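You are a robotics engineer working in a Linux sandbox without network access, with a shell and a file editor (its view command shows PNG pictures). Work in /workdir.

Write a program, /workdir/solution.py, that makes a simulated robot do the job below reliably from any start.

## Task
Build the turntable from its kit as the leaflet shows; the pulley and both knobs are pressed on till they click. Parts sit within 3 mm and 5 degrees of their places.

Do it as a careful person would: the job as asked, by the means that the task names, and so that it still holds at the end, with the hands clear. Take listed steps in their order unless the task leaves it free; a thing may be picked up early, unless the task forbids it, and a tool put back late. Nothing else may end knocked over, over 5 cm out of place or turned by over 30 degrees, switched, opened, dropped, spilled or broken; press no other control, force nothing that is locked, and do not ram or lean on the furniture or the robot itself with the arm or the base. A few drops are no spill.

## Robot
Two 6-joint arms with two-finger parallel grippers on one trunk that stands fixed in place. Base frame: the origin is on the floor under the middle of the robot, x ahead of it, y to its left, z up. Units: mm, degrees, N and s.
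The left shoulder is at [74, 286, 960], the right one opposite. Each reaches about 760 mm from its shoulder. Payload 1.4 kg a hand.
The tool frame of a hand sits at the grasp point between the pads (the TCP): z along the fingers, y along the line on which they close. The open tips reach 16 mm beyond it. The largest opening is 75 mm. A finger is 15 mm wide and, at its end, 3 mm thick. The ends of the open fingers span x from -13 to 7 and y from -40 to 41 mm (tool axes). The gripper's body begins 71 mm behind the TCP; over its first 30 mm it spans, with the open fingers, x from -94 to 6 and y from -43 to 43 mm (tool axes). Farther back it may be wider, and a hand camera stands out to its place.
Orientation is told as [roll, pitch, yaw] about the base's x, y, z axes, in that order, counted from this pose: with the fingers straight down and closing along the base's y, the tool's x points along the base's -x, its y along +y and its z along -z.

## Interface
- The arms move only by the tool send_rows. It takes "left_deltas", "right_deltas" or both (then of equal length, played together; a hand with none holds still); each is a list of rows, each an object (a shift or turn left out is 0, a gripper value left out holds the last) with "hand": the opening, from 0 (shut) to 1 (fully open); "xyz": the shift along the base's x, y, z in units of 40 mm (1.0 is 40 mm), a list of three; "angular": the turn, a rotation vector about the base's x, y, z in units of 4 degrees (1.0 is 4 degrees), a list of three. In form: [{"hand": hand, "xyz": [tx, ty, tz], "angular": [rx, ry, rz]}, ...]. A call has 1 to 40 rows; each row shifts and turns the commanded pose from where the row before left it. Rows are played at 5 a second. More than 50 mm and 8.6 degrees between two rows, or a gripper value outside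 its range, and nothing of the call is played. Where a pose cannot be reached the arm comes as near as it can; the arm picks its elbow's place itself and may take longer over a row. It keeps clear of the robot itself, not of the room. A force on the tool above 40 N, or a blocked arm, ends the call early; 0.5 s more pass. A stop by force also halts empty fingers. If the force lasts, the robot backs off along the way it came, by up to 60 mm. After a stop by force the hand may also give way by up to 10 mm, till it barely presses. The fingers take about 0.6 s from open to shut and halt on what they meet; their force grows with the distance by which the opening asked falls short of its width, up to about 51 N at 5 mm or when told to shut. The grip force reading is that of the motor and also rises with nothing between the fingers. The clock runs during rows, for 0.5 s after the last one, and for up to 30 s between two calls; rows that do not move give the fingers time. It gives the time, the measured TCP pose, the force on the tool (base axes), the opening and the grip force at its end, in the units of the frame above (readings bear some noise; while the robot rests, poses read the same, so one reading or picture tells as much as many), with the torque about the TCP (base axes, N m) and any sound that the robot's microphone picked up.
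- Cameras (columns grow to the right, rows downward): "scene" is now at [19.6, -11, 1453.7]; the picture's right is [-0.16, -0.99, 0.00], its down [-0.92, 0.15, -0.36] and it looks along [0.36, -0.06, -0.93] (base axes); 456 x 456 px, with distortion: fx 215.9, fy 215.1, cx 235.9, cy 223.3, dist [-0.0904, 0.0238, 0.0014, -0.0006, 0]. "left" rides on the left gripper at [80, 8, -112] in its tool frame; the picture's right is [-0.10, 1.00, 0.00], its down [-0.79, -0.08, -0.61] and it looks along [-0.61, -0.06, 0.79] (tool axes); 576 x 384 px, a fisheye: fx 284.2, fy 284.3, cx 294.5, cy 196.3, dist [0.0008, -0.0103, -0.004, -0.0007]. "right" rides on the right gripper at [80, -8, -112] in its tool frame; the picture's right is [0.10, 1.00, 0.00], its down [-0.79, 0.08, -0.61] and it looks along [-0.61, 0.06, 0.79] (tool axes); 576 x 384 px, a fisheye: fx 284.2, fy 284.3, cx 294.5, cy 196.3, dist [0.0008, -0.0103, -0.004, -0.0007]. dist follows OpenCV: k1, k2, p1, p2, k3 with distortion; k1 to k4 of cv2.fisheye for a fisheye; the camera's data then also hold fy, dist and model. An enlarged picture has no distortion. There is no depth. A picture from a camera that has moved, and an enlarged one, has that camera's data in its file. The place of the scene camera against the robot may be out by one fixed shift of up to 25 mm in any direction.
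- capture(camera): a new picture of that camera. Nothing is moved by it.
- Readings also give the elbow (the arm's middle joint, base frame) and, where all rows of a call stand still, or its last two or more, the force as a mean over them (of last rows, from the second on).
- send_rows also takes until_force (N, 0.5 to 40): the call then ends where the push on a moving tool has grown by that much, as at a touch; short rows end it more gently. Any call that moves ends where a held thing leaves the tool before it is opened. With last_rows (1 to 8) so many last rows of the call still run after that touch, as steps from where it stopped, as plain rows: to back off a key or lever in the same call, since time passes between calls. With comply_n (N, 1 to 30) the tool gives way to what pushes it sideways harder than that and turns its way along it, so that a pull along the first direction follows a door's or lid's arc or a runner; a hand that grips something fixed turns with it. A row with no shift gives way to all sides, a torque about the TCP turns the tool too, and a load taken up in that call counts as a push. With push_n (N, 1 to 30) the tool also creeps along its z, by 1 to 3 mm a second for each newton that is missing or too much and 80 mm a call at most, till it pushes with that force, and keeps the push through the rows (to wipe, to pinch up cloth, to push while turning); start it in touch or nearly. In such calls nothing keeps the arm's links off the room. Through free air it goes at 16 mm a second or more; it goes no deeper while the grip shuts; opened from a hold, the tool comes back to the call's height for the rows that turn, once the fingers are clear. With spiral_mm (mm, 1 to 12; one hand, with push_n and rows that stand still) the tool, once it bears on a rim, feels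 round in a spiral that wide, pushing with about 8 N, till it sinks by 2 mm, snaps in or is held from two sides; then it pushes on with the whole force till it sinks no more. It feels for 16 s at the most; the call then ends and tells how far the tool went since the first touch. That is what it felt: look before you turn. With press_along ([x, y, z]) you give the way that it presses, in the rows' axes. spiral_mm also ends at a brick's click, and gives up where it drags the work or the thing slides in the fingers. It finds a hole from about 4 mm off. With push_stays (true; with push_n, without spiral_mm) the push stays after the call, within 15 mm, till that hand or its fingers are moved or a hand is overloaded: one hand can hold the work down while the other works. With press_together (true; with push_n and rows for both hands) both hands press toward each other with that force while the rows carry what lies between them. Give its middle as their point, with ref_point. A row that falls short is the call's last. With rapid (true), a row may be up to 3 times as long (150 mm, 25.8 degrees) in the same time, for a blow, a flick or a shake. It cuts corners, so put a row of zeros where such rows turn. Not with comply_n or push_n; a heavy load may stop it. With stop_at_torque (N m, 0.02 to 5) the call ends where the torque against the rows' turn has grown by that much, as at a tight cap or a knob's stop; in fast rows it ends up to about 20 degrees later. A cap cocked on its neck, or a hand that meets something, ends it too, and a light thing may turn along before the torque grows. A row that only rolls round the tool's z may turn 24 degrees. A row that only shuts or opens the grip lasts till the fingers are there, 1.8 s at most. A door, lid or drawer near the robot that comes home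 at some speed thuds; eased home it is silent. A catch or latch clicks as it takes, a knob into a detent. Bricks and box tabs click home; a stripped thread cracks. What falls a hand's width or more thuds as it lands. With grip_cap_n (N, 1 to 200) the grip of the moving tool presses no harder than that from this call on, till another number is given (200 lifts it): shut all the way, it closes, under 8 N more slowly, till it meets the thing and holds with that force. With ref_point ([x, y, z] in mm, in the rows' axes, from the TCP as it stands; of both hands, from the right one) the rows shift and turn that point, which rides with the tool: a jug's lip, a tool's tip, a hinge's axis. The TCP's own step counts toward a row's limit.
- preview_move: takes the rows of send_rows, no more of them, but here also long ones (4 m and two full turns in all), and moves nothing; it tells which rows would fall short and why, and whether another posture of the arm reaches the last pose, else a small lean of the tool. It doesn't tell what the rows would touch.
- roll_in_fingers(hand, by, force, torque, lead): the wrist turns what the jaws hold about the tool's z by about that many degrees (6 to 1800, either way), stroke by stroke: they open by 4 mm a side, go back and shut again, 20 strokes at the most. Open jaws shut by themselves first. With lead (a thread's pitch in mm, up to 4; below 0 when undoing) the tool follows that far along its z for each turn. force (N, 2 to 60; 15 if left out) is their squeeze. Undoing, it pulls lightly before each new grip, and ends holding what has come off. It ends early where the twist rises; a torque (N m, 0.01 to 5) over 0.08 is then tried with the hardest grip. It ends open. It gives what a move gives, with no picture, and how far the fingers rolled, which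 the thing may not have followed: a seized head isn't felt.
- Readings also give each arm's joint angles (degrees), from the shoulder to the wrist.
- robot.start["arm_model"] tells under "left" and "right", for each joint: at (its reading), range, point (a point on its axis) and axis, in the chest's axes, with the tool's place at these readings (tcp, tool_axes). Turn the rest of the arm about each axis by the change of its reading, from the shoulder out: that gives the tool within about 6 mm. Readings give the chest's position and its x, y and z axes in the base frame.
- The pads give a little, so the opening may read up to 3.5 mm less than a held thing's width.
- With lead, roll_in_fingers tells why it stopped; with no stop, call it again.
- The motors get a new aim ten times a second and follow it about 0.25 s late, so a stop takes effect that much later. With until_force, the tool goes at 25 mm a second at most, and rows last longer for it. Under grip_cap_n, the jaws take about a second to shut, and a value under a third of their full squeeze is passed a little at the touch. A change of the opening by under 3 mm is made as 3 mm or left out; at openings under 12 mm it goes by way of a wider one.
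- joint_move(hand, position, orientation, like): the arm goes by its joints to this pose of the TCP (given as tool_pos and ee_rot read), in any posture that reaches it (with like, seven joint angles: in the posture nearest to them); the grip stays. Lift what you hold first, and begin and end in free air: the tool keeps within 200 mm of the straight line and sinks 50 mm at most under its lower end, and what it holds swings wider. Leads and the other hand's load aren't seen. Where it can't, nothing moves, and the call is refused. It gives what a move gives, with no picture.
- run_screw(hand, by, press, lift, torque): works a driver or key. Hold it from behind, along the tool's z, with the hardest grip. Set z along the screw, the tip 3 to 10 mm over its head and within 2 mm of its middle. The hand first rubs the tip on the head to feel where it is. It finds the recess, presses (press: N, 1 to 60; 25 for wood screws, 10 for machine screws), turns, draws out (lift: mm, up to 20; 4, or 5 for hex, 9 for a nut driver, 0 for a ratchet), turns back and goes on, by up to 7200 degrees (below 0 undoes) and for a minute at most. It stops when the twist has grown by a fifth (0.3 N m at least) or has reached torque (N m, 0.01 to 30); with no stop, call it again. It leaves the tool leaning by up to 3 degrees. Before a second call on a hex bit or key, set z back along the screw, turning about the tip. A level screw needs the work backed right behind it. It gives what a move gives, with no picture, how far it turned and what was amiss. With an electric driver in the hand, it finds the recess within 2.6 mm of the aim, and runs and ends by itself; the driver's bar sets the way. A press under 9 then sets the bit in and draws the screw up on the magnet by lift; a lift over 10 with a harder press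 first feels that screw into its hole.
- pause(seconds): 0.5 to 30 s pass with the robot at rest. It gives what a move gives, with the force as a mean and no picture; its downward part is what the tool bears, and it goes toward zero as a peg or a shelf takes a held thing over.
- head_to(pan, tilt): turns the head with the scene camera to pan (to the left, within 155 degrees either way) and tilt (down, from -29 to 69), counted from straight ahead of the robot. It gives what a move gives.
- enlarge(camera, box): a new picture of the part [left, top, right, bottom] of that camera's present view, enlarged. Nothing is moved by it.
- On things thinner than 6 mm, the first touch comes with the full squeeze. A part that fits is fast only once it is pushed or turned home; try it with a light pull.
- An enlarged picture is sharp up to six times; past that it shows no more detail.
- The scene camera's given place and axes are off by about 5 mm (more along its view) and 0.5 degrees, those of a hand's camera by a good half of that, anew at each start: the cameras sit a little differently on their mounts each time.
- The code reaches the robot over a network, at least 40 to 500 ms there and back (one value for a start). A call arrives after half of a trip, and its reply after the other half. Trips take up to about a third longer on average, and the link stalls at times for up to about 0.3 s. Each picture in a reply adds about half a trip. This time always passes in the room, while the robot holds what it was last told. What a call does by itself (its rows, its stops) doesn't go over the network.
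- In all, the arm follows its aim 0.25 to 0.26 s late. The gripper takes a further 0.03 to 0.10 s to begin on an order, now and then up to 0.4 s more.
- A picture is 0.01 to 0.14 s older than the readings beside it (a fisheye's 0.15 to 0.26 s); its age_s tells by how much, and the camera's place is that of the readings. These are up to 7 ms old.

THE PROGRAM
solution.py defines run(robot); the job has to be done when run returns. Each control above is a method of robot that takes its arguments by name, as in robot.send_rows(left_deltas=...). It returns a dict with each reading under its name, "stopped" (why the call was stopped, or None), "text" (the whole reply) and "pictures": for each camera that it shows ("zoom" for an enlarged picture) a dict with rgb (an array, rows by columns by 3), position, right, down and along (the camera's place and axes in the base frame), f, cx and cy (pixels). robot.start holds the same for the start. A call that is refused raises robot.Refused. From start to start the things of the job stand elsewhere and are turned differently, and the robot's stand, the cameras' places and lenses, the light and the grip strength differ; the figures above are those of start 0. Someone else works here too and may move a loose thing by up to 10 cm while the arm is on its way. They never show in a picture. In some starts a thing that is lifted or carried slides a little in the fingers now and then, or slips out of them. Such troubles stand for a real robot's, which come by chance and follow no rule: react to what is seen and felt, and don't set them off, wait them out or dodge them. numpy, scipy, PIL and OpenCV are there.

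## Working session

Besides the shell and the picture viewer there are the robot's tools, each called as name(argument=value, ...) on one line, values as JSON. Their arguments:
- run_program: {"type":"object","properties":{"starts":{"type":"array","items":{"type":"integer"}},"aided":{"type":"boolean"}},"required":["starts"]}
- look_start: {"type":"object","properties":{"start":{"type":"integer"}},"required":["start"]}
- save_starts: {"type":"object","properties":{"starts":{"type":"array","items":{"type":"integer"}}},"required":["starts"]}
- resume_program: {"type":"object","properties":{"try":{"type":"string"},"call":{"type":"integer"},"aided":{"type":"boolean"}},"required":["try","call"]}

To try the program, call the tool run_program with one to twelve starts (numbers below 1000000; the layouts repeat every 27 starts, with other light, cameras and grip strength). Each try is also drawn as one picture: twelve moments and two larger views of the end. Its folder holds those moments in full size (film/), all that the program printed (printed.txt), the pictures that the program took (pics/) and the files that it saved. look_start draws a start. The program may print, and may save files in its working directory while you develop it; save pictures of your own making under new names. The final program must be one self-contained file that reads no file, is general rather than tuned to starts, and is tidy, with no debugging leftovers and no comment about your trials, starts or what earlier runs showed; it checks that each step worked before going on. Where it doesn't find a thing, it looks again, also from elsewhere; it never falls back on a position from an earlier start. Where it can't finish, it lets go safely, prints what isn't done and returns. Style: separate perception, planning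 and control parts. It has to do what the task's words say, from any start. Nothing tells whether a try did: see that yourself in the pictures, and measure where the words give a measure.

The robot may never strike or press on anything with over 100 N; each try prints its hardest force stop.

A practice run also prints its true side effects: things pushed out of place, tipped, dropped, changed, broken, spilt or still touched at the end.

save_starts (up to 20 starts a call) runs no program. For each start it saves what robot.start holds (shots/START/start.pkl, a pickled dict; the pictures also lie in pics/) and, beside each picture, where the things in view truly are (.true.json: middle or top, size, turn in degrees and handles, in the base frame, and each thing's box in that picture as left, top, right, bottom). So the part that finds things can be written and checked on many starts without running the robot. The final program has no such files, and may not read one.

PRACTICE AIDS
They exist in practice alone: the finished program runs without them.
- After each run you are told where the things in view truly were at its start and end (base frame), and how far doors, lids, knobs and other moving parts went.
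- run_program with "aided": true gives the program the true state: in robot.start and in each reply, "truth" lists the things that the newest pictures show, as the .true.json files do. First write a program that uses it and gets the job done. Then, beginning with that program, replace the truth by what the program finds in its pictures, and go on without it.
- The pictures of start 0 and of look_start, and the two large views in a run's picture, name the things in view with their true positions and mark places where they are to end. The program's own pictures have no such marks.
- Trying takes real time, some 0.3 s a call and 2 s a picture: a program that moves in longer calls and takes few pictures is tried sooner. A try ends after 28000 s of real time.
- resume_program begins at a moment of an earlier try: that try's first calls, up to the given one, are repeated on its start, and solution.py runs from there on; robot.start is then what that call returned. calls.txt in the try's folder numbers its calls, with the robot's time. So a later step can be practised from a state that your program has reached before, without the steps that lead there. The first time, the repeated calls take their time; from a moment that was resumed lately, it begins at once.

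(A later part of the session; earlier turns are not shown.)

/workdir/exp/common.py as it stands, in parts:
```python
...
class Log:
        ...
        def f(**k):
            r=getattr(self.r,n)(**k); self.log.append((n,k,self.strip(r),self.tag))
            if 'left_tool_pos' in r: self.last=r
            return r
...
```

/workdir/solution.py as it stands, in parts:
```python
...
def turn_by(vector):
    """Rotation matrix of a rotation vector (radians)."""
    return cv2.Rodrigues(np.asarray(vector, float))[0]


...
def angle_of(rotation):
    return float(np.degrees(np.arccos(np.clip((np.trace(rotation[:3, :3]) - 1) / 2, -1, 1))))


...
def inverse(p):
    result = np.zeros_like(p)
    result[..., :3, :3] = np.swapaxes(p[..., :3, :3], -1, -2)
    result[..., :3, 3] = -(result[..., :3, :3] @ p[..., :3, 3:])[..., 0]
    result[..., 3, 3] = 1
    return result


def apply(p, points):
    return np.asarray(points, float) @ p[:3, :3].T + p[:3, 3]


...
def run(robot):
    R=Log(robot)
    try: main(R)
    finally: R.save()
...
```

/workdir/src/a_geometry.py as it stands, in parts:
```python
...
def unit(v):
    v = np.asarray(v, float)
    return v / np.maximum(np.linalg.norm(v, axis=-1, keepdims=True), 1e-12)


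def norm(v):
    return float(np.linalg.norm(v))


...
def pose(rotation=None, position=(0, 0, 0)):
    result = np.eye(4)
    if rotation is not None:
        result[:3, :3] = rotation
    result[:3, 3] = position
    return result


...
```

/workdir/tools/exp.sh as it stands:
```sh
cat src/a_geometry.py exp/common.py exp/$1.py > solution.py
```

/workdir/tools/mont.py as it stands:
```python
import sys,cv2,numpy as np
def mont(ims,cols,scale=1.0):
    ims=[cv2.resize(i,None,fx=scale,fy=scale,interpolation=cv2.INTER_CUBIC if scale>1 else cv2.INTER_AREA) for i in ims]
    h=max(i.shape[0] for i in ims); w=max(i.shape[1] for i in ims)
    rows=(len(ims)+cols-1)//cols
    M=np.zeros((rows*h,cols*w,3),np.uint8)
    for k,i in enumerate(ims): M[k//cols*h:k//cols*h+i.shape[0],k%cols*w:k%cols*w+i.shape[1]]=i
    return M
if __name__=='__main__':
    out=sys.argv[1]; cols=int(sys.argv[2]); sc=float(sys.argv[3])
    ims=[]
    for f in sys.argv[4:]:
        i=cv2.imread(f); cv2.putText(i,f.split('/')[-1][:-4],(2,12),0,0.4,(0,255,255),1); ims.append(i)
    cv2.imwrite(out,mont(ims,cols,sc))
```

run_program(starts=[1,3,7,10,13,18,20,21], aided=true)

```text
start 1: the program ran to its end; ended at 8 s after 13 calls; force stops 0; side effects: none; picture: runs/006_start1/film.png
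truly, at the start (base frame, mm): turntable plinth middle [515.0, 83.0, 797.0], turned 6.0 degrees; brass bearing middle [442.0, -90.0, 774.0], turned -65.0 degrees; steel spindle middle [487.0, -276.0, 793.0], turned -51.0 degrees; spoked platter middle [445.0, 350.0, 766.0], turned -90.0 degrees; cork mat middle [712.0, 319.0, 766.0], turned -175.0 degrees; record weight middle [380.0, -327.0, 772.0], turned 136.0 degrees; blue motor middle [545.0, -268.0, 782.0], turned 166.0 degrees; idler wheel middle [687.0, -321.0, 764.0], turned 0.0 degrees; arm pillar middle [529.0, -88.0, 796.0], turned -110.0 degrees; arm rest middle [550.0, -220.0, 793.0], turned -90.0 degrees; tone arm middle [617.0, -238.0, 771.0], turned 170.0 degrees; counterweight ring middle [627.0, -400.0, 762.0], turned -123.0 degrees; brass pulley middle [382.0, -384.0, 767.0], turned 154.0 degrees; cream knob middle [379.0, -89.0, 767.0], turned 147.0 degrees; cream knob middle [372.0, -195.0, 767.0], turned -7.0 degrees; turntable kit board middle [535.0, 50.0, 766.0], turned -90.0 degrees
truly, at the end (base frame, mm): turntable plinth middle [515.0, 83.0, 797.0], turned 6.0 degrees; brass bearing middle [442.0, -90.0, 774.0], turned -65.0 degrees; steel spindle middle [487.0, -276.0, 793.0], turned -51.0 degrees; spoked platter middle [445.0, 350.0, 766.0], turned -90.0 degrees; cork mat middle [712.0, 319.0, 766.0], turned -175.0 degrees; record weight middle [380.0, -327.0, 772.0], turned 136.0 degrees; blue motor middle [545.0, -268.0, 782.0], turned 166.0 degrees; idler wheel middle [687.0, -321.0, 764.0], turned 0.0 degrees; arm pillar middle [529.0, -88.0, 796.0], turned -110.0 degrees; arm rest middle [550.0, -220.0, 793.0], turned -90.0 degrees; tone arm middle [617.0, -238.0, 771.0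], turned 170.0 degrees; counterweight ring middle [627.0, -400.0, 762.0], turned -123.0 degrees; brass pulley middle [382.0, -384.0, 767.0], turned 154.0 degrees; cream knob middle [379.0, -89.0, 767.0], turned 147.0 degrees; cream knob middle [372.0, -195.0, 767.0], turned -7.0 degrees
5 2 1243.5 1266.6666666666667 0.29593888218737435 0.29700328826704403 -0.3841576196220346 -0.3780199307916835

start 3: the program ran to its end; ended at 7 s after 13 calls; force stops 0; side effects: none; picture: runs/006_start3/film.png
truly, at the start (base frame, mm): turntable plinth middle [494.0, 20.0, 797.0], turned -176.0 degrees; brass bearing middle [363.0, -308.0, 774.0], turned 103.0 degrees; steel spindle middle [339.0, -137.0, 784.0], turned 121.0 degrees; spoked platter middle [445.0, 300.0, 766.0], turned -90.0 degrees; cork mat middle [678.0, 312.0, 766.0], turned -168.0 degrees; record weight middle [358.0, -383.0, 772.0], turned 109.0 degrees; blue motor middle [704.0, -309.0, 782.0], turned -46.0 degrees; idler wheel middle [429.0, -349.0, 764.0], turned 169.0 degrees; arm pillar middle [442.0, -173.0, 796.0], turned 58.0 degrees; arm rest middle [550.0, -270.0, 793.0], turned -90.0 degrees; tone arm middle [636.0, -303.0, 771.0], turned 0.0 degrees; counterweight ring middle [327.0, -211.0, 762.0], turned 84.0 degrees; brass pulley middle [485.0, -329.0, 767.0], turned 96.0 degrees; cream knob middle [607.0, -448.0, 763.0], turned -84.0 degrees; cream knob middle [496.0, -374.0, 767.0], turned 110.0 degrees; turntable kit board middle [535.0, 0.0, 766.0], turned -90.0 degrees
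truly, at the end (base frame, mm): turntable plinth middle [494.0, 20.0, 797.0], turned -176.0 degrees; brass bearing middle [363.0, -308.0, 774.0], turned 103.0 degrees; steel spindle middle [339.0, -137.0, 784.0], turned 121.0 degrees; spoked platter middle [445.0, 300.0, 766.0], turned -90.0 degrees; cork mat middle [678.0, 312.0, 766.0], turned -168.0 degrees; record weight middle [358.0, -383.0, 772.0], turned 109.0 degrees; blue motor middle [704.0, -309.0, 782.0], turned -46.0 degrees; idler wheel middle [429.0, -349.0, 764.0], turned 169.0 degrees; arm pillar middle [442.0, -173.0, 796.0], turned 58.0 degrees; arm rest middle [550.0, -270.0, 793.0], turned -90.0 degrees; tone arm middle [636.0, -303.0, 771.0], turned 0.0 degrees; counterweight ring middle [327.0, -211.0, 762.0], turned 84.0 degrees; brass pulley middle [485.0, -329.0, 767.0], turned 96.0 degrees; cream knob middle [607.0, -448.0, 763.0], turned -84.0 degrees; cream knob middle [496.0, -374.0, 767.0], turned 110.0 degrees
5 2 1239.8 1266.6666666666667 0.3669946765607356 0.3682449570607591 -0.38506210679141795 -0.3781239360653658

start 7: the program ran to its end; ended at 6 s after 13 calls; force stops 0; side effects: none; picture: runs/006_start7/film.png
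truly, at the start (base frame, mm): turntable plinth middle [534.0, -16.0, 797.0], turned 178.0 degrees; brass bearing middle [444.0, -567.0, 764.0], turned -4.0 degrees; steel spindle middle [341.0, -460.0, 793.0], turned 23.0 degrees; spoked platter middle [441.0, 207.0, 766.0], turned -90.0 degrees; cork mat middle [680.0, 278.0, 766.0], turned 64.0 degrees; record weight middle [433.0, -210.0, 772.0], turned 157.0 degrees; blue motor middle [345.0, -281.0, 782.0], turned -71.0 degrees; idler wheel middle [503.0, -283.0, 764.0], turned 75.0 degrees; arm pillar middle [342.0, -45.0, 796.0], turned -30.0 degrees; arm rest middle [542.0, -364.0, 793.0], turned -90.0 degrees; tone arm middle [628.0, -398.0, 771.0], turned 0.0 degrees; counterweight ring middle [350.0, -352.0, 766.0], turned 21.0 degrees; brass pulley middle [374.0, -394.0, 767.0], turned -127.0 degrees; cream knob middle [690.0, -399.0, 767.0], turned -87.0 degrees; cream knob middle [401.0, -295.0, 767.0], turned -133.0 degrees; turntable kit board middle [529.0, -94.0, 766.0], turned -90.0 degrees
truly, at the end (base frame, mm): turntable plinth middle [534.0, -16.0, 797.0], turned 178.0 degrees; brass bearing middle [444.0, -567.0, 764.0], turned -4.0 degrees; steel spindle middle [341.0, -460.0, 793.0], turned 23.0 degrees; spoked platter middle [441.0, 207.0, 766.0], turned -90.0 degrees; cork mat middle [680.0, 278.0, 766.0], turned 64.0 degrees; record weight middle [433.0, -210.0, 772.0], turned 157.0 degrees; blue motor middle [345.0, -281.0, 782.0], turned -71.0 degrees; idler wheel middle [503.0, -283.0, 764.0], turned 75.0 degrees; arm pillar middle [342.0, -45.0, 796.0], turned -30.0 degrees; arm rest middle [542.0, -364.0, 793.0], turned -90.0 degrees; tone arm middle [628.0, -398.0, 771.0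], turned 0.0 degrees; counterweight ring middle [350.0, -352.0, 766.0], turned 21.0 degrees; brass pulley middle [374.0, -394.0, 767.0], turned -127.0 degrees; cream knob middle [690.0, -399.0, 767.0], turned -87.0 degrees; cream knob middle [401.0, -295.0, 767.0], turned -133.0 degrees
5 2 1241.2 1266.6666666666667 0.5007251047373509 0.5023465669168579 -0.3779407025459233 -0.3710373087611724

start 10: the program ran to its end; ended at 10 s after 13 calls; force stops 0; side effects: none; picture: runs/006_start10/film.png
truly, at the start (base frame, mm): turntable plinth middle [465.0, 50.0, 797.0], turned -90.0 degrees; brass bearing middle [335.0, -268.0, 774.0], turned -119.0 degrees; steel spindle middle [429.0, -256.0, 793.0], turned 93.0 degrees; spoked platter middle [395.0, 350.0, 766.0], turned -90.0 degrees; cork mat middle [609.0, 381.0, 766.0], turned 41.0 degrees; record weight middle [349.0, -370.0, 772.0], turned -26.0 degrees; blue motor middle [633.0, 54.0, 782.0], turned -157.0 degrees; idler wheel middle [428.0, -149.0, 764.0], turned 56.0 degrees; arm pillar middle [760.0, -244.0, 764.0], turned -92.0 degrees; arm rest middle [500.0, -220.0, 793.0], turned -90.0 degrees; tone arm middle [586.0, -253.0, 771.0], turned 0.0 degrees; counterweight ring middle [340.0, -132.0, 766.0], turned 168.0 degrees; brass pulley middle [532.0, -353.0, 767.0], turned 157.0 degrees; cream knob middle [309.0, -212.0, 767.0], turned -40.0 degrees; cream knob middle [658.0, -106.0, 767.0], turned 85.0 degrees; turntable kit board middle [485.0, 50.0, 766.0], turned -90.0 degrees
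truly, at the end (base frame, mm): turntable plinth middle [465.0, 50.0, 797.0], turned -90.0 degrees; brass bearing middle [335.0, -268.0, 774.0], turned -119.0 degrees; steel spindle middle [429.0, -256.0, 793.0], turned 93.0 degrees; spoked platter middle [395.0, 350.0, 766.0], turned -90.0 degrees; cork mat middle [609.0, 381.0, 766.0], turned 41.0 degrees; record weight middle [349.0, -370.0, 772.0], turned -26.0 degrees; blue motor middle [633.0, 54.0, 782.0], turned -157.0 degrees; idler wheel middle [428.0, -149.0, 764.0], turned 56.0 degrees; arm pillar middle [760.0, -244.0, 764.0], turned -92.0 degrees; arm rest middle [500.0, -220.0, 793.0], turned -90.0 degrees; tone arm middle [586.0, -253.0, 771.0], turned 0.0 degrees; counterweight ring middle [340.0, -132.0, 766.0], turned 168.0 degrees; brass pulley middle [532.0, -353.0, 767.0], turned 157.0 degrees; cream knob middle [309.0, -212.0, 767.0], turned -40.0 degrees; cream knob middle [658.0, -106.0, 767.0], turned 85.0 degrees
5 2 1245.3 1266.6666666666667 0.31333815144944993 0.3142909076311945 -0.32281377981209347 -0.3172642958849403

start 13: the program ran to its end; ended at 11 s after 13 calls; force stops 0; side effects: none; picture: runs/006_start13/film.png
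truly, at the start (base frame, mm): turntable plinth middle [463.0, -11.0, 797.0], turned -87.0 degrees; brass bearing middle [251.0, 103.0, 774.0], turned -117.0 degrees; steel spindle middle [377.0, -209.0, 770.0], turned -78.0 degrees; spoked platter middle [345.0, 300.0, 766.0], turned -90.0 degrees; cork mat middle [628.0, 308.0, 766.0], turned 75.0 degrees; record weight middle [269.0, -421.0, 772.0], turned -177.0 degrees; blue motor middle [347.0, -477.0, 766.0], turned -4.0 degrees; idler wheel middle [612.0, -344.0, 764.0], turned 91.0 degrees; arm pillar middle [253.0, -156.0, 796.0], turned -14.0 degrees; arm rest middle [450.0, -270.0, 793.0], turned -90.0 degrees; tone arm middle [536.0, -303.0, 771.0], turned 0.0 degrees; counterweight ring middle [293.0, -79.0, 766.0], turned -99.0 degrees; brass pulley middle [246.0, -296.0, 767.0], turned 117.0 degrees; cream knob middle [381.0, -364.0, 767.0], turned 156.0 degrees; cream knob middle [596.0, -263.0, 767.0], turned -68.0 degrees; turntable kit board middle [435.0, 0.0, 766.0], turned -90.0 degrees
truly, at the end (base frame, mm): turntable plinth middle [463.0, -11.0, 797.0], turned -87.0 degrees; brass bearing middle [251.0, 103.0, 774.0], turned -117.0 degrees; steel spindle middle [377.0, -209.0, 770.0], turned -78.0 degrees; spoked platter middle [345.0, 300.0, 766.0], turned -90.0 degrees; cork mat middle [628.0, 308.0, 766.0], turned 75.0 degrees; record weight middle [269.0, -421.0, 772.0], turned -177.0 degrees; blue motor middle [347.0, -477.0, 766.0], turned -4.0 degrees; idler wheel middle [612.0, -344.0, 764.0], turned 91.0 degrees; arm pillar middle [253.0, -156.0, 796.0], turned -14.0 degrees; arm rest middle [450.0, -270.0, 793.0], turned -90.0 degrees; tone arm middle [536.0, -303.0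, 771.0], turned 0.0 degrees; counterweight ring middle [293.0, -79.0, 766.0], turned -99.0 degrees; brass pulley middle [246.0, -296.0, 767.0], turned 117.0 degrees; cream knob middle [381.0, -364.0, 767.0], turned 156.0 degrees; cream knob middle [596.0, -263.0, 767.0], turned -68.0 degrees
5 2 1244.0 1266.6666666666667 0.4062700964630225 0.40770250550856835 -0.2545819935691318 -0.24999348751080208

start 18: the program ran to its end; ended at 6 s after 13 calls; force stops 0; side effects: none; picture: runs/006_start18/film.png
truly, at the start (base frame, mm): turntable plinth middle [465.0, -100.0, 797.0], turned -90.0 degrees; brass bearing middle [401.0, -444.0, 774.0], turned 60.0 degrees; steel spindle middle [373.0, -545.0, 784.0], turned 102.0 degrees; spoked platter middle [395.0, 200.0, 766.0], turned -90.0 degrees; cork mat middle [637.0, 192.0, 766.0], turned -43.0 degrees; record weight middle [308.0, -521.0, 772.0], turned 43.0 degrees; blue motor middle [384.0, -287.0, 782.0], turned 92.0 degrees; idler wheel middle [301.0, -276.0, 764.0], turned -25.0 degrees; arm pillar middle [719.0, -426.0, 764.0], turned -94.0 degrees; arm rest middle [500.0, -370.0, 793.0], turned -90.0 degrees; tone arm middle [586.0, -403.0, 771.0], turned 0.0 degrees; counterweight ring middle [471.0, -433.0, 766.0], turned -73.0 degrees; cream knob middle [453.0, -530.0, 767.0], turned -92.0 degrees; cream knob middle [409.0, -366.0, 767.0], turned -147.0 degrees; turntable kit board middle [485.0, -100.0, 766.0], turned -90.0 degrees
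truly, at the end (base frame, mm): turntable plinth middle [465.0, -100.0, 797.0], turned -90.0 degrees; brass bearing middle [401.0, -444.0, 774.0], turned 60.0 degrees; steel spindle middle [373.0, -545.0, 784.0], turned 102.0 degrees; spoked platter middle [395.0, 200.0, 766.0], turned -90.0 degrees; cork mat middle [637.0, 192.0, 766.0], turned -43.0 degrees; record weight middle [308.0, -521.0, 772.0], turned 43.0 degrees; blue motor middle [384.0, -287.0, 782.0], turned 92.0 degrees; idler wheel middle [301.0, -276.0, 764.0], turned -25.0 degrees; arm pillar middle [719.0, -426.0, 764.0], turned -94.0 degrees; arm rest middle [500.0, -370.0, 793.0], turned -90.0 degrees; tone arm middle [586.0, -403.0, 771.0], turned 0.0 degrees; counterweight ring middle [471.0, -433.0, 766.0], turned -73.0 degrees; cream knob middle [453.0, -530.0, 767.0], turned -92.0 degrees; cream knob middle [409.0, -366.0, 767.0], turned -147.0 degrees
5 2 1246.1 1266.6666666666667 0.5285290105128 0.5293377543548174 -0.3218040285691357 -0.31587418133934947

start 20: the program ran to its end; ended at 5 s after 13 calls; force stops 0; side effects: none; picture: runs/006_start20/film.png
truly, at the start (base frame, mm): turntable plinth middle [483.0, 136.0, 797.0], turned -97.0 degrees; brass bearing middle [437.0, -222.0, 774.0], turned 156.0 degrees; steel spindle middle [394.0, -333.0, 793.0], turned 98.0 degrees; spoked platter middle [395.0, 400.0, 766.0], turned -90.0 degrees; cork mat middle [637.0, 438.0, 766.0], turned -58.0 degrees; record weight middle [355.0, -250.0, 772.0], turned -90.0 degrees; blue motor middle [486.0, -327.0, 782.0], turned 165.0 degrees; idler wheel middle [286.0, -216.0, 761.0], turned -96.0 degrees; arm pillar middle [365.0, -108.0, 796.0], turned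 -170.0 degrees; arm rest middle [500.0, -170.0, 793.0], turned -90.0 degrees; tone arm middle [586.0, -203.0, 771.0], turned 0.0 degrees; counterweight ring middle [289.0, -270.0, 763.0], turned 109.0 degrees; brass pulley middle [318.0, -360.0, 758.0], turned 175.0 degrees; cream knob middle [286.0, -105.0, 763.0], turned 129.0 degrees; cream knob middle [684.0, -195.0, 763.0], turned 176.0 degrees; turntable kit board middle [485.0, 100.0, 766.0], turned -90.0 degrees
truly, at the end (base frame, mm): turntable plinth middle [483.0, 136.0, 797.0], turned -97.0 degrees; brass bearing middle [437.0, -222.0, 774.0], turned 156.0 degrees; steel spindle middle [394.0, -333.0, 793.0], turned 98.0 degrees; spoked platter middle [395.0, 400.0, 766.0], turned -90.0 degrees; cork mat middle [637.0, 438.0, 766.0], turned -58.0 degrees; record weight middle [355.0, -250.0, 772.0], turned -90.0 degrees; blue motor middle [486.0, -327.0, 782.0], turned 165.0 degrees; idler wheel middle [286.0, -216.0, 761.0], turned -96.0 degrees; arm pillar middle [365.0, -108.0, 796.0], turned -170.0 degrees; arm rest middle [500.0, -170.0, 793.0], turned -90.0 degrees; tone arm middle [586.0, -203.0, 771.0], turned 0.0 degrees; counterweight ring middle [289.0, -270.0, 763.0], turned 109.0 degrees; brass pulley middle [318.0, -360.0, 758.0], turned 175.0 degrees; cream knob middle [286.0, -105.0, 763.0], turned 129.0 degrees; cream knob middle [684.0, -195.0, 763.0], turned 176.0 degrees
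5 2 1247.3 1266.6666666666667 0.24284454421550547 0.24381996105112402 -0.3209332157460114 -0.31600464287669283

start 21: the program ran to its end; ended at 12 s after 13 calls; force stops 0; side effects: none; picture: runs/006_start21/film.png
truly, at the start (base frame, mm): turntable plinth middle [392.0, 38.0, 797.0], turned -93.0 degrees; brass bearing middle [642.0, -158.0, 774.0], turned 150.0 degrees; steel spindle middle [331.0, -240.0, 770.0], turned -106.0 degrees; spoked platter middle [387.0, 369.0, 766.0], turned 178.0 degrees; cork mat middle [650.0, 302.0, 766.0], turned -120.0 degrees; record weight middle [496.0, -355.0, 772.0], turned 116.0 degrees; blue motor middle [359.0, -336.0, 782.0], turned 176.0 degrees; idler wheel middle [323.0, -445.0, 763.0], turned -30.0 degrees; arm pillar middle [631.0, -68.0, 796.0], turned -64.0 degrees; arm rest middle [500.0, -270.0, 793.0], turned -90.0 degrees; tone arm middle [586.0, -303.0, 771.0], turned 0.0 degrees; counterweight ring middle [561.0, -448.0, 762.0], turned 124.0 degrees; cream knob middle [511.0, -145.0, 767.0], turned 100.0 degrees; cream knob middle [302.0, -161.0, 767.0], turned 165.0 degrees; turntable kit board middle [485.0, 0.0, 766.0], turned -90.0 degrees
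truly, at the end (base frame, mm): turntable plinth middle [392.0, 38.0, 797.0], turned -93.0 degrees; brass bearing middle [642.0, -158.0, 774.0], turned 150.0 degrees; steel spindle middle [331.0, -240.0, 770.0], turned -106.0 degrees; spoked platter middle [387.0, 369.0, 766.0], turned 178.0 degrees; cork mat middle [650.0, 302.0, 766.0], turned -120.0 degrees; record weight middle [496.0, -355.0, 772.0], turned 116.0 degrees; blue motor middle [359.0, -336.0, 782.0], turned 176.0 degrees; idler wheel middle [323.0, -445.0, 763.0], turned -30.0 degrees; arm pillar middle [631.0, -68.0, 796.0], turned -64.0 degrees; arm rest middle [500.0, -270.0, 793.0], turned -90.0 degrees; tone arm middle [586.0, -303.0, 771.0], turned 0.0 degrees; counterweight ring middle [561.0, -448.0, 762.0], turned 124.0 degrees; cream knob middle [511.0, -145.0, 767.0], turned 100.0 degrees; cream knob middle [302.0, -161.0, 767.0], turned 165.0 degrees
5 2 1244.6 1266.6666666666667 0.3854250361561948 0.3865121294029755 -0.3233970753655793 -0.31788841609913576
```

```bash
cd /workdir; ls -l --time-style=full-iso runs
```

```text
total 44
drwxr-xr-x 4 agent agent 4096 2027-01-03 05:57:34.662257504 +0000 003_start0
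drwxr-xr-x 3 agent agent 4096 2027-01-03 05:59:09.842253230 +0000 004_start8
drwxr-xr-x 4 agent agent 4096 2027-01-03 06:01:35.766246676 +0000 005_start0
drwxr-xr-x 4 agent agent 4096 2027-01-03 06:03:46.314240814 +0000 006_start1
drwxr-xr-x 4 agent agent 4096 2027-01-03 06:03:20.482241974 +0000 006_start10
drwxr-xr-x 4 agent agent 4096 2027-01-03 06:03:22.886241866 +0000 006_start13
drwxr-xr-x 4 agent agent 4096 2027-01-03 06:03:46.118240822 +0000 006_start18
drwxr-xr-x 4 agent agent 4096 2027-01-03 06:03:44.158240910 +0000 006_start20
drwxr-xr-x 4 agent agent 4096 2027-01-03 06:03:48.450240718 +0000 006_start21
drwxr-xr-x 4 agent agent 4096 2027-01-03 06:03:18.494242063 +0000 006_start3
drwxr-xr-x 4 agent agent 4096 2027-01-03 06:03:20.550241971 +0000 006_start7
```

```bash
cd /workdir; cat > src/b_camera.py <<'E'


# ============================================================================
# Perception: pictures
# ============================================================================

class View:
    """A picture with its lens, and the camera's pose as it is best known."""

    def __init__(self, picture):
        self.rgb = np.ascontiguousarray(picture["rgb"], dtype=np.uint8)
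        self.height, self.width = self.rgb.shape[:2]
        self.focal = np.array([picture["f"], picture.get("fy", picture["f"])], float)
        self.centre = np.array([picture["cx"], picture["cy"]], float) - PIXEL_ORIGIN
        self.lens = picture.get("model")
        self.dist = np.array(picture.get("dist", [0] * 5), float)
        u, _, vt = np.linalg.svd(np.array([picture[k] for k in ("right", "down", "along")]).T)
        self.told = pose(u @ vt, picture["position"])
        self.pose = self.told
        self._tone = None

    @property
    def eye(self):
        return self.pose[:3, 3]

    def pixels_of(self, local):
        """Pixels of points given in the camera's own axes."""
        x, y, z = local[..., 0], local[..., 1], local[..., 2]
        if self.lens == "fisheye":
            r = np.maximum(np.hypot(x, y), 1e-9)
            t = np.arctan2(r, z)
            s = np.minimum(t, 1.4) ** 2
            k = self.dist
            scale = t * (1 + s * (k[0] + s * (k[1] + s * (k[2] + s * k[3])))) / r
            x, y = x * scale, y * scale
        else:
            z = np.maximum(z, 1e-3)
            x, y = x / z, y / z
            if self.lens == "radial":
                k1, k2, p1, p2, k3 = self.dist
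                s = x * x + y * y
                scale = 1 + s * (k1 + s * (k2 + s * k3))
                x, y = (x * scale + 2 * p1 * x * y + p2 * (s + 2 * x * x),
                        y * scale + 2 * p2 * x * y + p1 * (s + 2 * y * y))
        return np.stack([x, y], -1) * self.focal + self.centre

    def project(self, points):
        return self.pixels_of((np.asarray(points, float) - self.eye) @ self.pose[:3, :3])

    def rays(self, pixels):
        """Directions of the lines of sight through pixels."""
        flat = (np.asarray(pixels, float) - self.centre) / self.focal
        if self.lens == "fisheye":
            r = np.maximum(np.linalg.norm(flat, axis=-1, keepdims=True), 1e-9)
            t, k = r, self.dist
            for _ in range(5):
                s = np.minimum(t, 1.4) ** 2
                t = r / (1 + s * (k[0] + s * (k[1] + s * (k[2] + s * k[3]))))
            local = np.concatenate([flat / r * np.sin(t), np.cos(t)], -1)
        else:
            if self.lens == "radial":
                flat = cv2.undistortPoints(flat.reshape(-1, 1, 2), np.eye(3), self.dist).reshape(flat.shape)
            local = unit(np.concatenate([flat, np.ones_like(flat[..., :1])], -1))
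        return local @ self.pose[:3, :3].T

    def on_plane(self, pixels, height):
        rays = self.rays(pixels)
        return self.eye + rays * (height - self.eye[2]) / np.minimum(rays[..., 2:], -1e-3)

    def holds(self, pixels, border=2):
        return ((pixels[..., 0] >= border) & (pixels[..., 0] <= self.width - 1 - border)
                & (pixels[..., 1] >= border) & (pixels[..., 1] <= self.height - 1 - border))


PIXEL_ORIGIN = 0.5


def sample(image, pixels):
    """Values of an image at an array of places between pixels."""
    flat = np.asarray(pixels, np.float32).reshape(-1, 2)
    count = len(flat)
    flat = np.concatenate([flat, np.zeros((-count % 1024, 2), np.float32)]).reshape(-1, 1024, 2)
    if not count:
        return np.zeros(pixels.shape[:-1] + image.shape[2:], image.dtype)
    values = cv2.remap(image, flat, None, cv2.INTER_LINEAR, borderMode=cv2.BORDER_REPLICATE)
    return values.reshape((-1,) + image.shape[2:])[:count].reshape(pixels.shape[:-1] + image.shape[2:])


def stitch(tiles):
    """One view from enlarged pictures that were taken from the same place."""
    focal = min(tile.focal[0] for tile in tiles)
    low = np.min([-t.centre / t.focal for t in tiles], 0)
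    high = np.max([((t.width - 1, t.height - 1) - t.centre) / t.focal for t in tiles], 0)
    size = tuple(int(n) for n in (high - low) * focal)
    total = np.zeros(size[::-1] + (3,), np.float32)
    weights = np.zeros(size[::-1], np.float32)
    for tile in tiles:
        scale = focal / tile.focal[0]
        shift = -low * focal - tile.centre * scale
        matrix = np.array([[scale, 0, shift[0]], [0, scale, shift[1]]])
        ramps = [np.clip(np.minimum(np.arange(n), np.arange(n)[::-1]), 0.01, 8) for n in (tile.height, tile.width)]
        weight = cv2.warpAffine(np.outer(*ramps).astype(np.float32), matrix, size)
        total += weight[..., None] * cv2.warpAffine(tile.rgb, matrix, size, flags=cv2.INTER_CUBIC,
                                                    borderMode=cv2.BORDER_REPLICATE)
        weights += weight
    right, down, along, position = tiles[0].told[:3].T
    cx, cy = -low * focal + PIXEL_ORIGIN
    return View({"rgb": np.round(total / np.maximum(weights, 1e-6)[..., None]), "f": focal, "cx": cx, "cy": cy,
                 "right": right, "down": down, "along": along, "position": position})
E
cat > tools/lib.py <<'E'
import glob,os,json,pickle,sys,time
for _f in sorted(glob.glob('/workdir/src/[a-z]_*.py')):
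    exec(compile(open(_f).read(),_f,'exec'))
from mont import mont
np.set_printoptions(precision=2,suppress=True,linewidth=170)
def loadpic(f):
    p=json.load(open(f[:-4]+'.json')); p['rgb']=cv2.imread(f)[...,::-1]; return p
def loadview(f): return View(loadpic(f))
def save(name,rgb): cv2.imwrite('/workdir/v/'+name+'.png',np.ascontiguousarray(rgb[...,::-1]) if rgb.ndim==3 else rgb)
def truth(s):
    T={}
    for c in ['scene','left','right']:
        for t in json.load(open(f'/workdir/shots/{s%27}/pics/000_{c}.true.json'))['things']:
            T[(t['name'],tuple(t['centre']))]=t
    return list(T.values())
E
cat > /tmp/a.py <<'E'
import sys; sys.path.insert(0,'tools')
from lib import *
ims=[]
for s in (7,10,13):
    v=stitch([loadview(f) for f in sorted(glob.glob(f'runs/006_start{s}/pics/*zoom.png'))]); ims.append(v.rgb); print(v.rgb.shape)
save('m',mont(ims[:2],1,0.9)); save('m2',ims[2])
E
python3 /tmp/a.py
```

```text
(704, 1715, 3)
(734, 1763, 3)
(763, 1814, 3)
```

View /workdir/v/m.png

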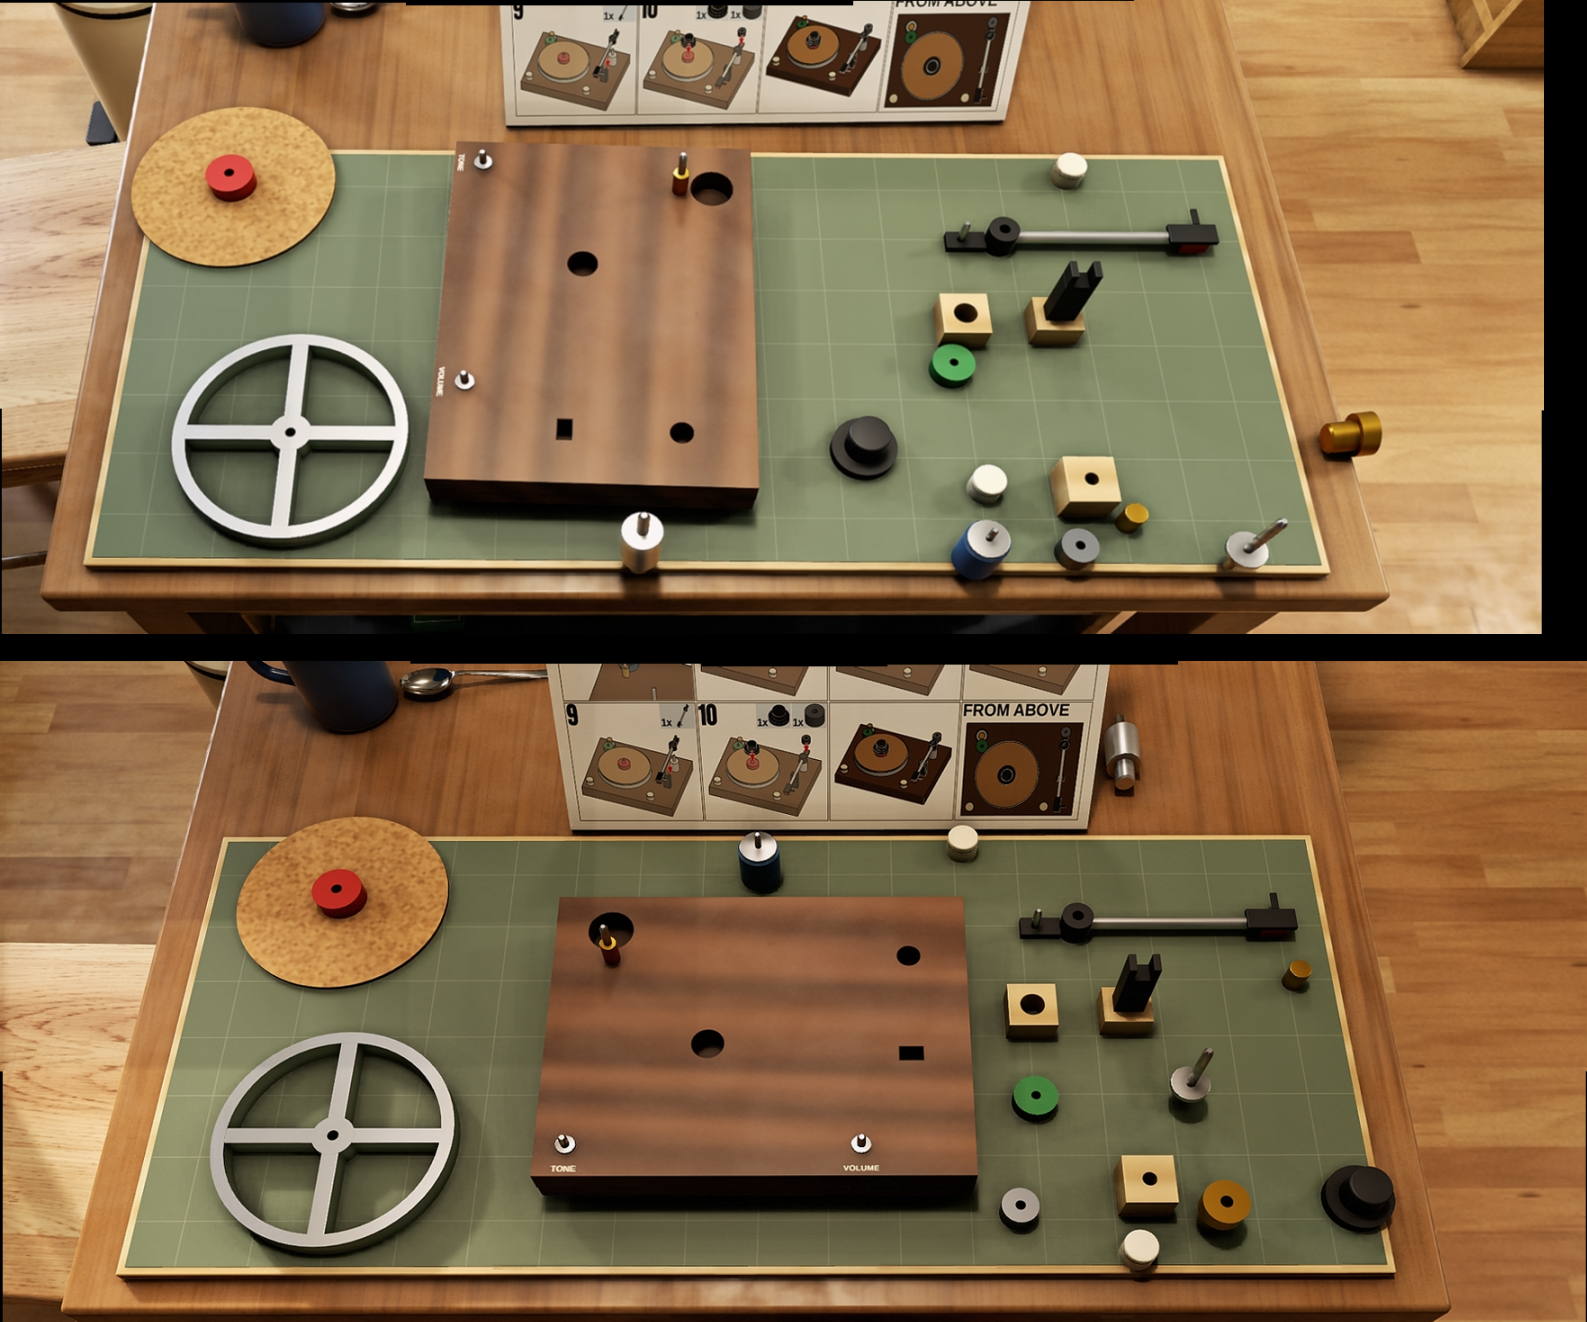

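View /workdir/v/m2.png

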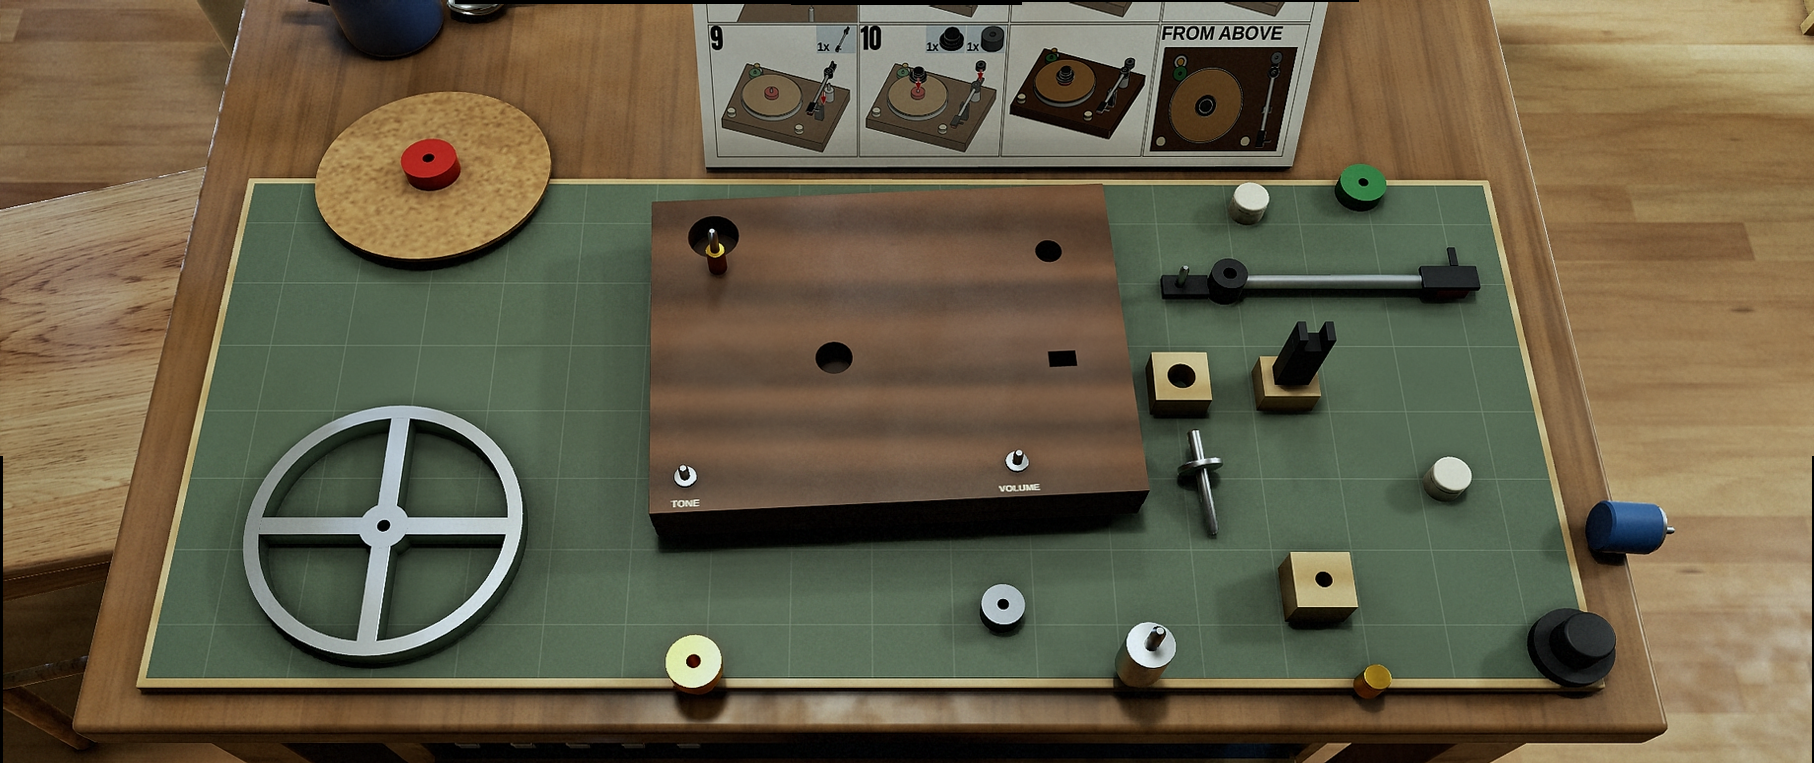

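```bash
cd /workdir
cat > src/c_shapes.py <<'E'


# ============================================================================
# Shapes: things are built of rods and blocks
# ============================================================================

class Solid:
    """A block, or a rod along its frame's z, with the holes that are cut into it."""

    def __init__(self, frame, half, material, radii=None, holes=(), rims=(True, True)):
        self.frame, self.half, self.material = frame, np.array(half, float), material
        self.radii, self.holes, self.rims = radii, holes, rims
        self._fixed = {}

    def local(self, points):
        return (points - self.frame[:3, 3]) @ self.frame[:3, :3]

    def crossing(self, eye, rays, grow=0.0):
        """Where rays from the eye enter and leave the solid; they miss it if they leave first."""
        origin, rays, half = self.local(eye), rays @ self.frame[:3, :3], self.half + grow
        steps = np.where(np.abs(rays) < 1e-9, 1e-9, rays)
        a, b = (-half - origin) / steps, (half - origin) / steps
        enter, leave = np.minimum(a, b), np.maximum(a, b)
        if self.radii is None:
            return enter.max(-1), leave.min(-1)
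        square = np.maximum(rays[:, 0] ** 2 + rays[:, 1] ** 2, 1e-12)
        middle = -(rays[:, :2] @ origin[:2]) / square
        spread = middle ** 2 - (origin[:2] @ origin[:2] - half[0] ** 2) / square
        spread = np.where(spread > 0, np.sqrt(np.abs(spread)), -1.0)
        return np.maximum(enter[:, 2], middle - spread), np.minimum(leave[:, 2], middle + spread)

    def first_hit(self, eye, rays, grow=0.0):
        """How far along each ray the solid is met, and whether that is inside one of its holes."""
        enter, leave = self.crossing(eye, rays, grow)
        in_hole = np.zeros(len(rays), bool)
        for hole in self.holes:
            a, b = hole.crossing(eye, rays, -grow if grow < 0 else 0.0)
            through = (a <= enter + 3 * abs(grow) + 1e-6) & (enter < b) & (a < b)
            enter = np.where(through, b, enter)
            in_hole |= through
        return np.where((enter < leave - 1e-6) & (enter > 0), enter, np.inf), in_hole

    def distance(self, points):
        """Signed distance of points from the solid."""
        p = np.abs(self.local(points))
        if self.radii is None:
            out = p - self.half
        else:
            out = np.stack([np.hypot(p[..., 0], p[..., 1]) - max(self.radii), p[..., 2] - self.half[2]], -1)
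        result = np.sqrt((np.maximum(out, 0) ** 2).sum(-1)) + np.minimum(out.max(-1), 0)
        for hole in self.holes:
            if hole.radii is not None and hole.radii[0] > 30:
                result = np.maximum(result, hole.radii[0] - np.hypot(p[..., 0], p[..., 1]))
        return result

    def edges(self, eye, spacing, is_hole=False):
        """Runs of points with their tangents: the solid's creases, and its outline from the eye."""
        if spacing not in self._fixed:
            self._fixed[spacing] = [self._placed(run) for run in self._creases(spacing)]
        runs = list(self._fixed[spacing])
        if self.radii is not None and not is_hole:
            runs += [self._placed(run) for run in self._outline(self.local(eye), spacing)]
        for hole in self.holes:
            runs += hole.edges(eye, spacing, True)
        return runs

    def _placed(self, run):
        return apply(self.frame, run[0]), run[1] @ self.frame[:3, :3].T

    def _creases(self, spacing):
        a, b, c = self.half
        ends = [k for k in (0, 1) if self.rims[k]]
        if self.radii is not None:
            return [circle_run(self.radii[k], (-c, c)[k], spacing) for k in ends]
        corners = [(-a, -b), (a, -b), (a, b), (-a, b)]
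        runs = [line_run(corners[i - 1] + ((-c, c)[k],), corners[i] + ((-c, c)[k],), spacing)
                for k in ends for i in range(4)]
        if self.material:
            runs += [line_run(corner + (-c,), corner + (c,), spacing) for corner in corners]
        return runs

    def _outline(self, eye, spacing):
        (low, high), c = self.radii, self.half[2]
        level = low + (high - low) * (eye[2] + c) / (2 * c)
        reach = np.hypot(eye[0], eye[1])
        if abs(level) >= reach:
            return []
        runs = []
        for side in (-1, 1):
            angle = np.arctan2(eye[1], eye[0]) + side * np.arccos(level / reach)
            out = np.array([np.cos(angle), np.sin(angle), 0])
            runs.append(line_run(out * low - c * Z, out * high + c * Z, spacing))
        return runs


def line_run(a, b, spacing):
    a, b = np.array(a, float), np.array(b, float)
    count = max(1, int(round(norm(b - a) / spacing)))
    return a + np.outer((np.arange(count) + 0.5) / count, b - a), np.tile(unit(b - a), (count, 1))


def circle_run(radius, height, spacing):
    angles = np.linspace(0, 2 * np.pi, max(10, int(2 * np.pi * radius / spacing)), endpoint=False)
    c, s = np.cos(angles), np.sin(angles)
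    return np.stack([radius * c, radius * s, 0 * c + height], 1), np.stack([-s, c, 0 * c], 1)


def rod(width, low, high, material, top=None, at=(0, 0), holes=(), rims=(True, True), frame=np.eye(4)):
    """An upright rod; with top, a cone that ends with that width."""
    radii = (width / 2, (width if top is None else top) / 2)
    half = (min(radii), min(radii), (high - low) / 2)
    return Solid(frame @ pose(None, (*at, (low + high) / 2)), half, material, radii, holes, rims)


def block(size, low, high, material, at=(0, 0), holes=(), rims=(True, True), frame=np.eye(4)):
    half = (size[0] / 2, size[1] / 2, (high - low) / 2)
    return Solid(frame @ pose(None, (*at, (low + high) / 2)), half, material, None, holes, rims)


def bore(width, low, high, at=(0, 0), rims=(True, True)):
    return rod(width, low, high, None, at=at, rims=rims)


TOP, BOTTOM, NEITHER = (False, True), (True, False), (False, False)


class Shape:
    """Solids, and the borders and thin bright lines that are printed on them."""

    def __init__(self, solids, borders=(), lines=()):
        self.solids, self.borders, self.lines = solids, borders, lines
        self.skin = np.concatenate([apply(s.frame, self._rim_points(s)) for s in solids])
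        self.middle = (self.skin.min(0) + self.skin.max(0)) / 2
        self.radius = float(np.linalg.norm(self.skin - self.middle, axis=1).max())

    @staticmethod
    def _rim_points(solid):
        a, b, c = solid.half
        if solid.radii is None:
            return [(x, y, z) for x in (-a, a) for y in (-b, b) for z in (-c, c)]
        return np.concatenate([circle_run(r, z, np.pi * r / 8.01)[0] for r, z in zip(solid.radii, (-c, c))])

    def distance(self, points):
        return np.min([solid.distance(points) for solid in self.solids], 0)

    def hides(self, eye, points, grow=-0.06):
        reach = np.linalg.norm(points - eye, axis=1)
        rays = (points - eye) / reach[:, None]
        along = rays @ (self.middle - eye)
        near = np.flatnonzero(norm(self.middle - eye) ** 2 - along ** 2 < (self.radius + 2) ** 2)
        hidden = np.zeros(len(points), bool)
        for solid in self.solids if len(near) else ():
            hidden[near] |= solid.first_hit(eye, rays[near], grow)[0] < reach[near]
        return hidden

    def edges(self, eye, spacing):
        """Points and tangents of the edges that show from the eye, and which of them are thin lines."""
        runs = [run for solid in self.solids for run in solid.edges(eye, spacing)]
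        runs += [line_run(a, b, spacing) for a, b in self.borders]
        steps = sum(len(run[0]) for run in runs)
        runs += [line_run(a, b, 2 * spacing) for a, b in self.lines]
        points, tangents = (np.concatenate(column) for column in zip(*runs))
        shown = ~self.hides(eye, points)
        self.run_ids = np.concatenate([np.full(len(run[0]), k) for k, run in enumerate(runs)])[shown]  # DEV
        return points[shown], tangents[shown], (np.arange(len(points)) >= steps)[shown]
E
cat > /tmp/a.py <<'E'
import sys; sys.path.insert(0,'tools')
from lib import *
s=10
v=stitch([loadview(f) for f in sorted(glob.glob(f'runs/006_start{s}/pics/*zoom.png'))])
B=np.array([t for t in truth(s) if 'board' in t['name']][0]['centre'])
# rough manual corners (from 0.9-scaled montage)
c=np.array([[223,838-660.6],[1311,836-660.6],[1395,1272-660.6],[117,1275-660.6]])/0.9
W=np.array([[190,440,0],[190,-440,0],[-190,-440,0],[-190,440,0.]])
print(v.on_plane(c,759)-B)
K=np.array([[v.focal[0],0,v.centre[0]],[0,v.focal[1],v.centre[1]],[0,0,1]])
ok,r,t=cv2.solvePnP(W,c,K,None)
v.pose=inverse(pose(turn_by(r),t[:,0])); print(v.pose[:3,3]+[B[0],B[1],759]-v.told[:3,3],angle_of(v.pose@inverse(v.told)),v.project(W)-c)
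def ortho(v,z,x0,x1,y0,y1,res):
    xs=np.arange(x1,x0,-res); ys=np.arange(y1,y0,-res)
    G=np.stack(list(np.meshgrid(xs,ys,indexing='ij'))+[np.full((len(xs),len(ys)),z)],-1)
    return sample(v.rgb,v.project(G)),xs,ys
im,xs,ys=ortho(v,0,-230,260,-480,480,0.25)
from scipy.signal import find_peaks
from scipy.ndimage import gaussian_filter1d as g1
g=im.astype(float).sum(2)
p=np.median(-g1(g[(abs(xs)<180)],2,axis=1,order=2),0); print('y',ys[find_peaks(p,0.35)[0]])
p=np.median(-g1(g[:,(abs(ys)<430)],2,axis=0,order=2),1); print('x',xs[find_peaks(p,0.35)[0]])
P=lambda l:np.array(l)/0.9-[0,734]
for z in (38,40,42,44): print(z,(v.on_plane(P([[560,897],[963,897],[977,1175],[531,1175]]),z)+[20,0,0])[:,:2].ravel())
print(v.on_plane(P([[611,930],[707,1043],[908,956],[911,1053],[899,1046],[924,1060],[564,1144],[861,1143],[612,960]]),40)+[20,0,0])
for z in (16,20,24): print(z,v.on_plane(P([[1007,984],[1055,984],[1058,1024],[1008,1024],[1101,986],[1153,1025],[1104,1025],[1120,1155],[1174,1155],[1179,1204],[1123,1204]]),z)[:,:2].ravel())
print(v.on_plane(P([[62,1308],[1451,1305],[1315,662],[234,662],[570,830],[1087,830],[345,731]]),-9))
E
python3 /tmp/a.py
```

```text
[[ 177.87  436.02   -7.  ]
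 [ 178.41 -431.3    -7.  ]
 [-194.79 -429.1    -7.  ]
 [-195.49  433.36   -7.  ]]
[ 4.32 -2.68 15.36] 0.33225133703978 [[ 1.28 -0.92]
 [-1.59 -0.87]
 [ 0.65  0.84]
 [-0.38  0.67]]
y [ 473.25  470.75  468.25  464.25  452.25  443.25  440.5   437.    434.25  402.    351.75  314.5   304.    302.75  300.75  295.25  251.25  201.   -155.   -200.   -250.25
 -300.5  -350.75 -401.   -433.5  -436.   -439.5  -442.25 -445.25 -450.25 -455.5  -465.   -471.5  -474.  ]
x [ 208.5   205.75  205.    199.25  198.75  198.25  193.5   190.25  187.25  184.    152.25   51.5     1.5   -48.25  -98.75 -148.75 -181.75 -184.25 -188.25 -191.5  -195.25
 -197.5  -199.5  -211.75 -217.   -220.  ]
38 [ 118.12  151.18  117.43 -150.6  -113.25 -149.9  -112.54  150.87]
40 [ 116.46  150.57  115.77 -150.31 -114.23 -149.61 -113.52  150.27]
42 [ 114.8   149.97  114.11 -150.02 -115.2  -149.32 -114.49  149.66]
44 [ 113.13  149.36  112.45 -149.73 -116.17 -149.03 -115.47  149.06]
[[  86.44  110.42   40.  ]
 [ -10.57   35.93   40.  ]
 [  62.91 -107.86   40.  ]
 [ -19.08 -107.82   40.  ]
 [ -13.35  -99.51   40.  ]
 [ -24.79 -116.78   40.  ]
 [ -90.21  130.06   40.  ]
 [ -89.92  -71.88   40.  ]
 [  59.9   107.84   40.  ]]
16 [  35.61 -183.18   35.52 -219.07    0.5  -218.7     0.58 -181.88   33.67 -253.3    -0.53 -288.56   -0.44 -252.49 -107.23 -254.16 -107.32 -292.05 -145.01 -291.27 -144.92
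 -252.66]
20 [  32.75 -182.43   32.67 -218.11   -2.16 -217.74   -2.07 -181.14   30.82 -252.15   -3.18 -287.2    -3.09 -251.34 -109.26 -253.   -109.35 -290.67 -146.83 -289.89 -146.74
 -251.51]
24 [  29.89 -181.68   29.81 -217.15   -4.82 -216.78   -4.73 -180.39   27.97 -250.99   -5.83 -285.84   -5.75 -250.19 -111.3  -251.84 -111.39 -289.29 -148.65 -288.52 -148.56
 -250.35]
[[-210.36  478.42   -9.  ]
 [-210.45 -478.76   -9.  ]
 [ 391.28 -479.81   -9.  ]
 [ 393.39  475.49   -9.  ]
 [ 205.05  163.06   -9.  ]
 [ 204.08 -262.51   -9.  ]
 [ 312.84  364.93   -9.  ]]
```

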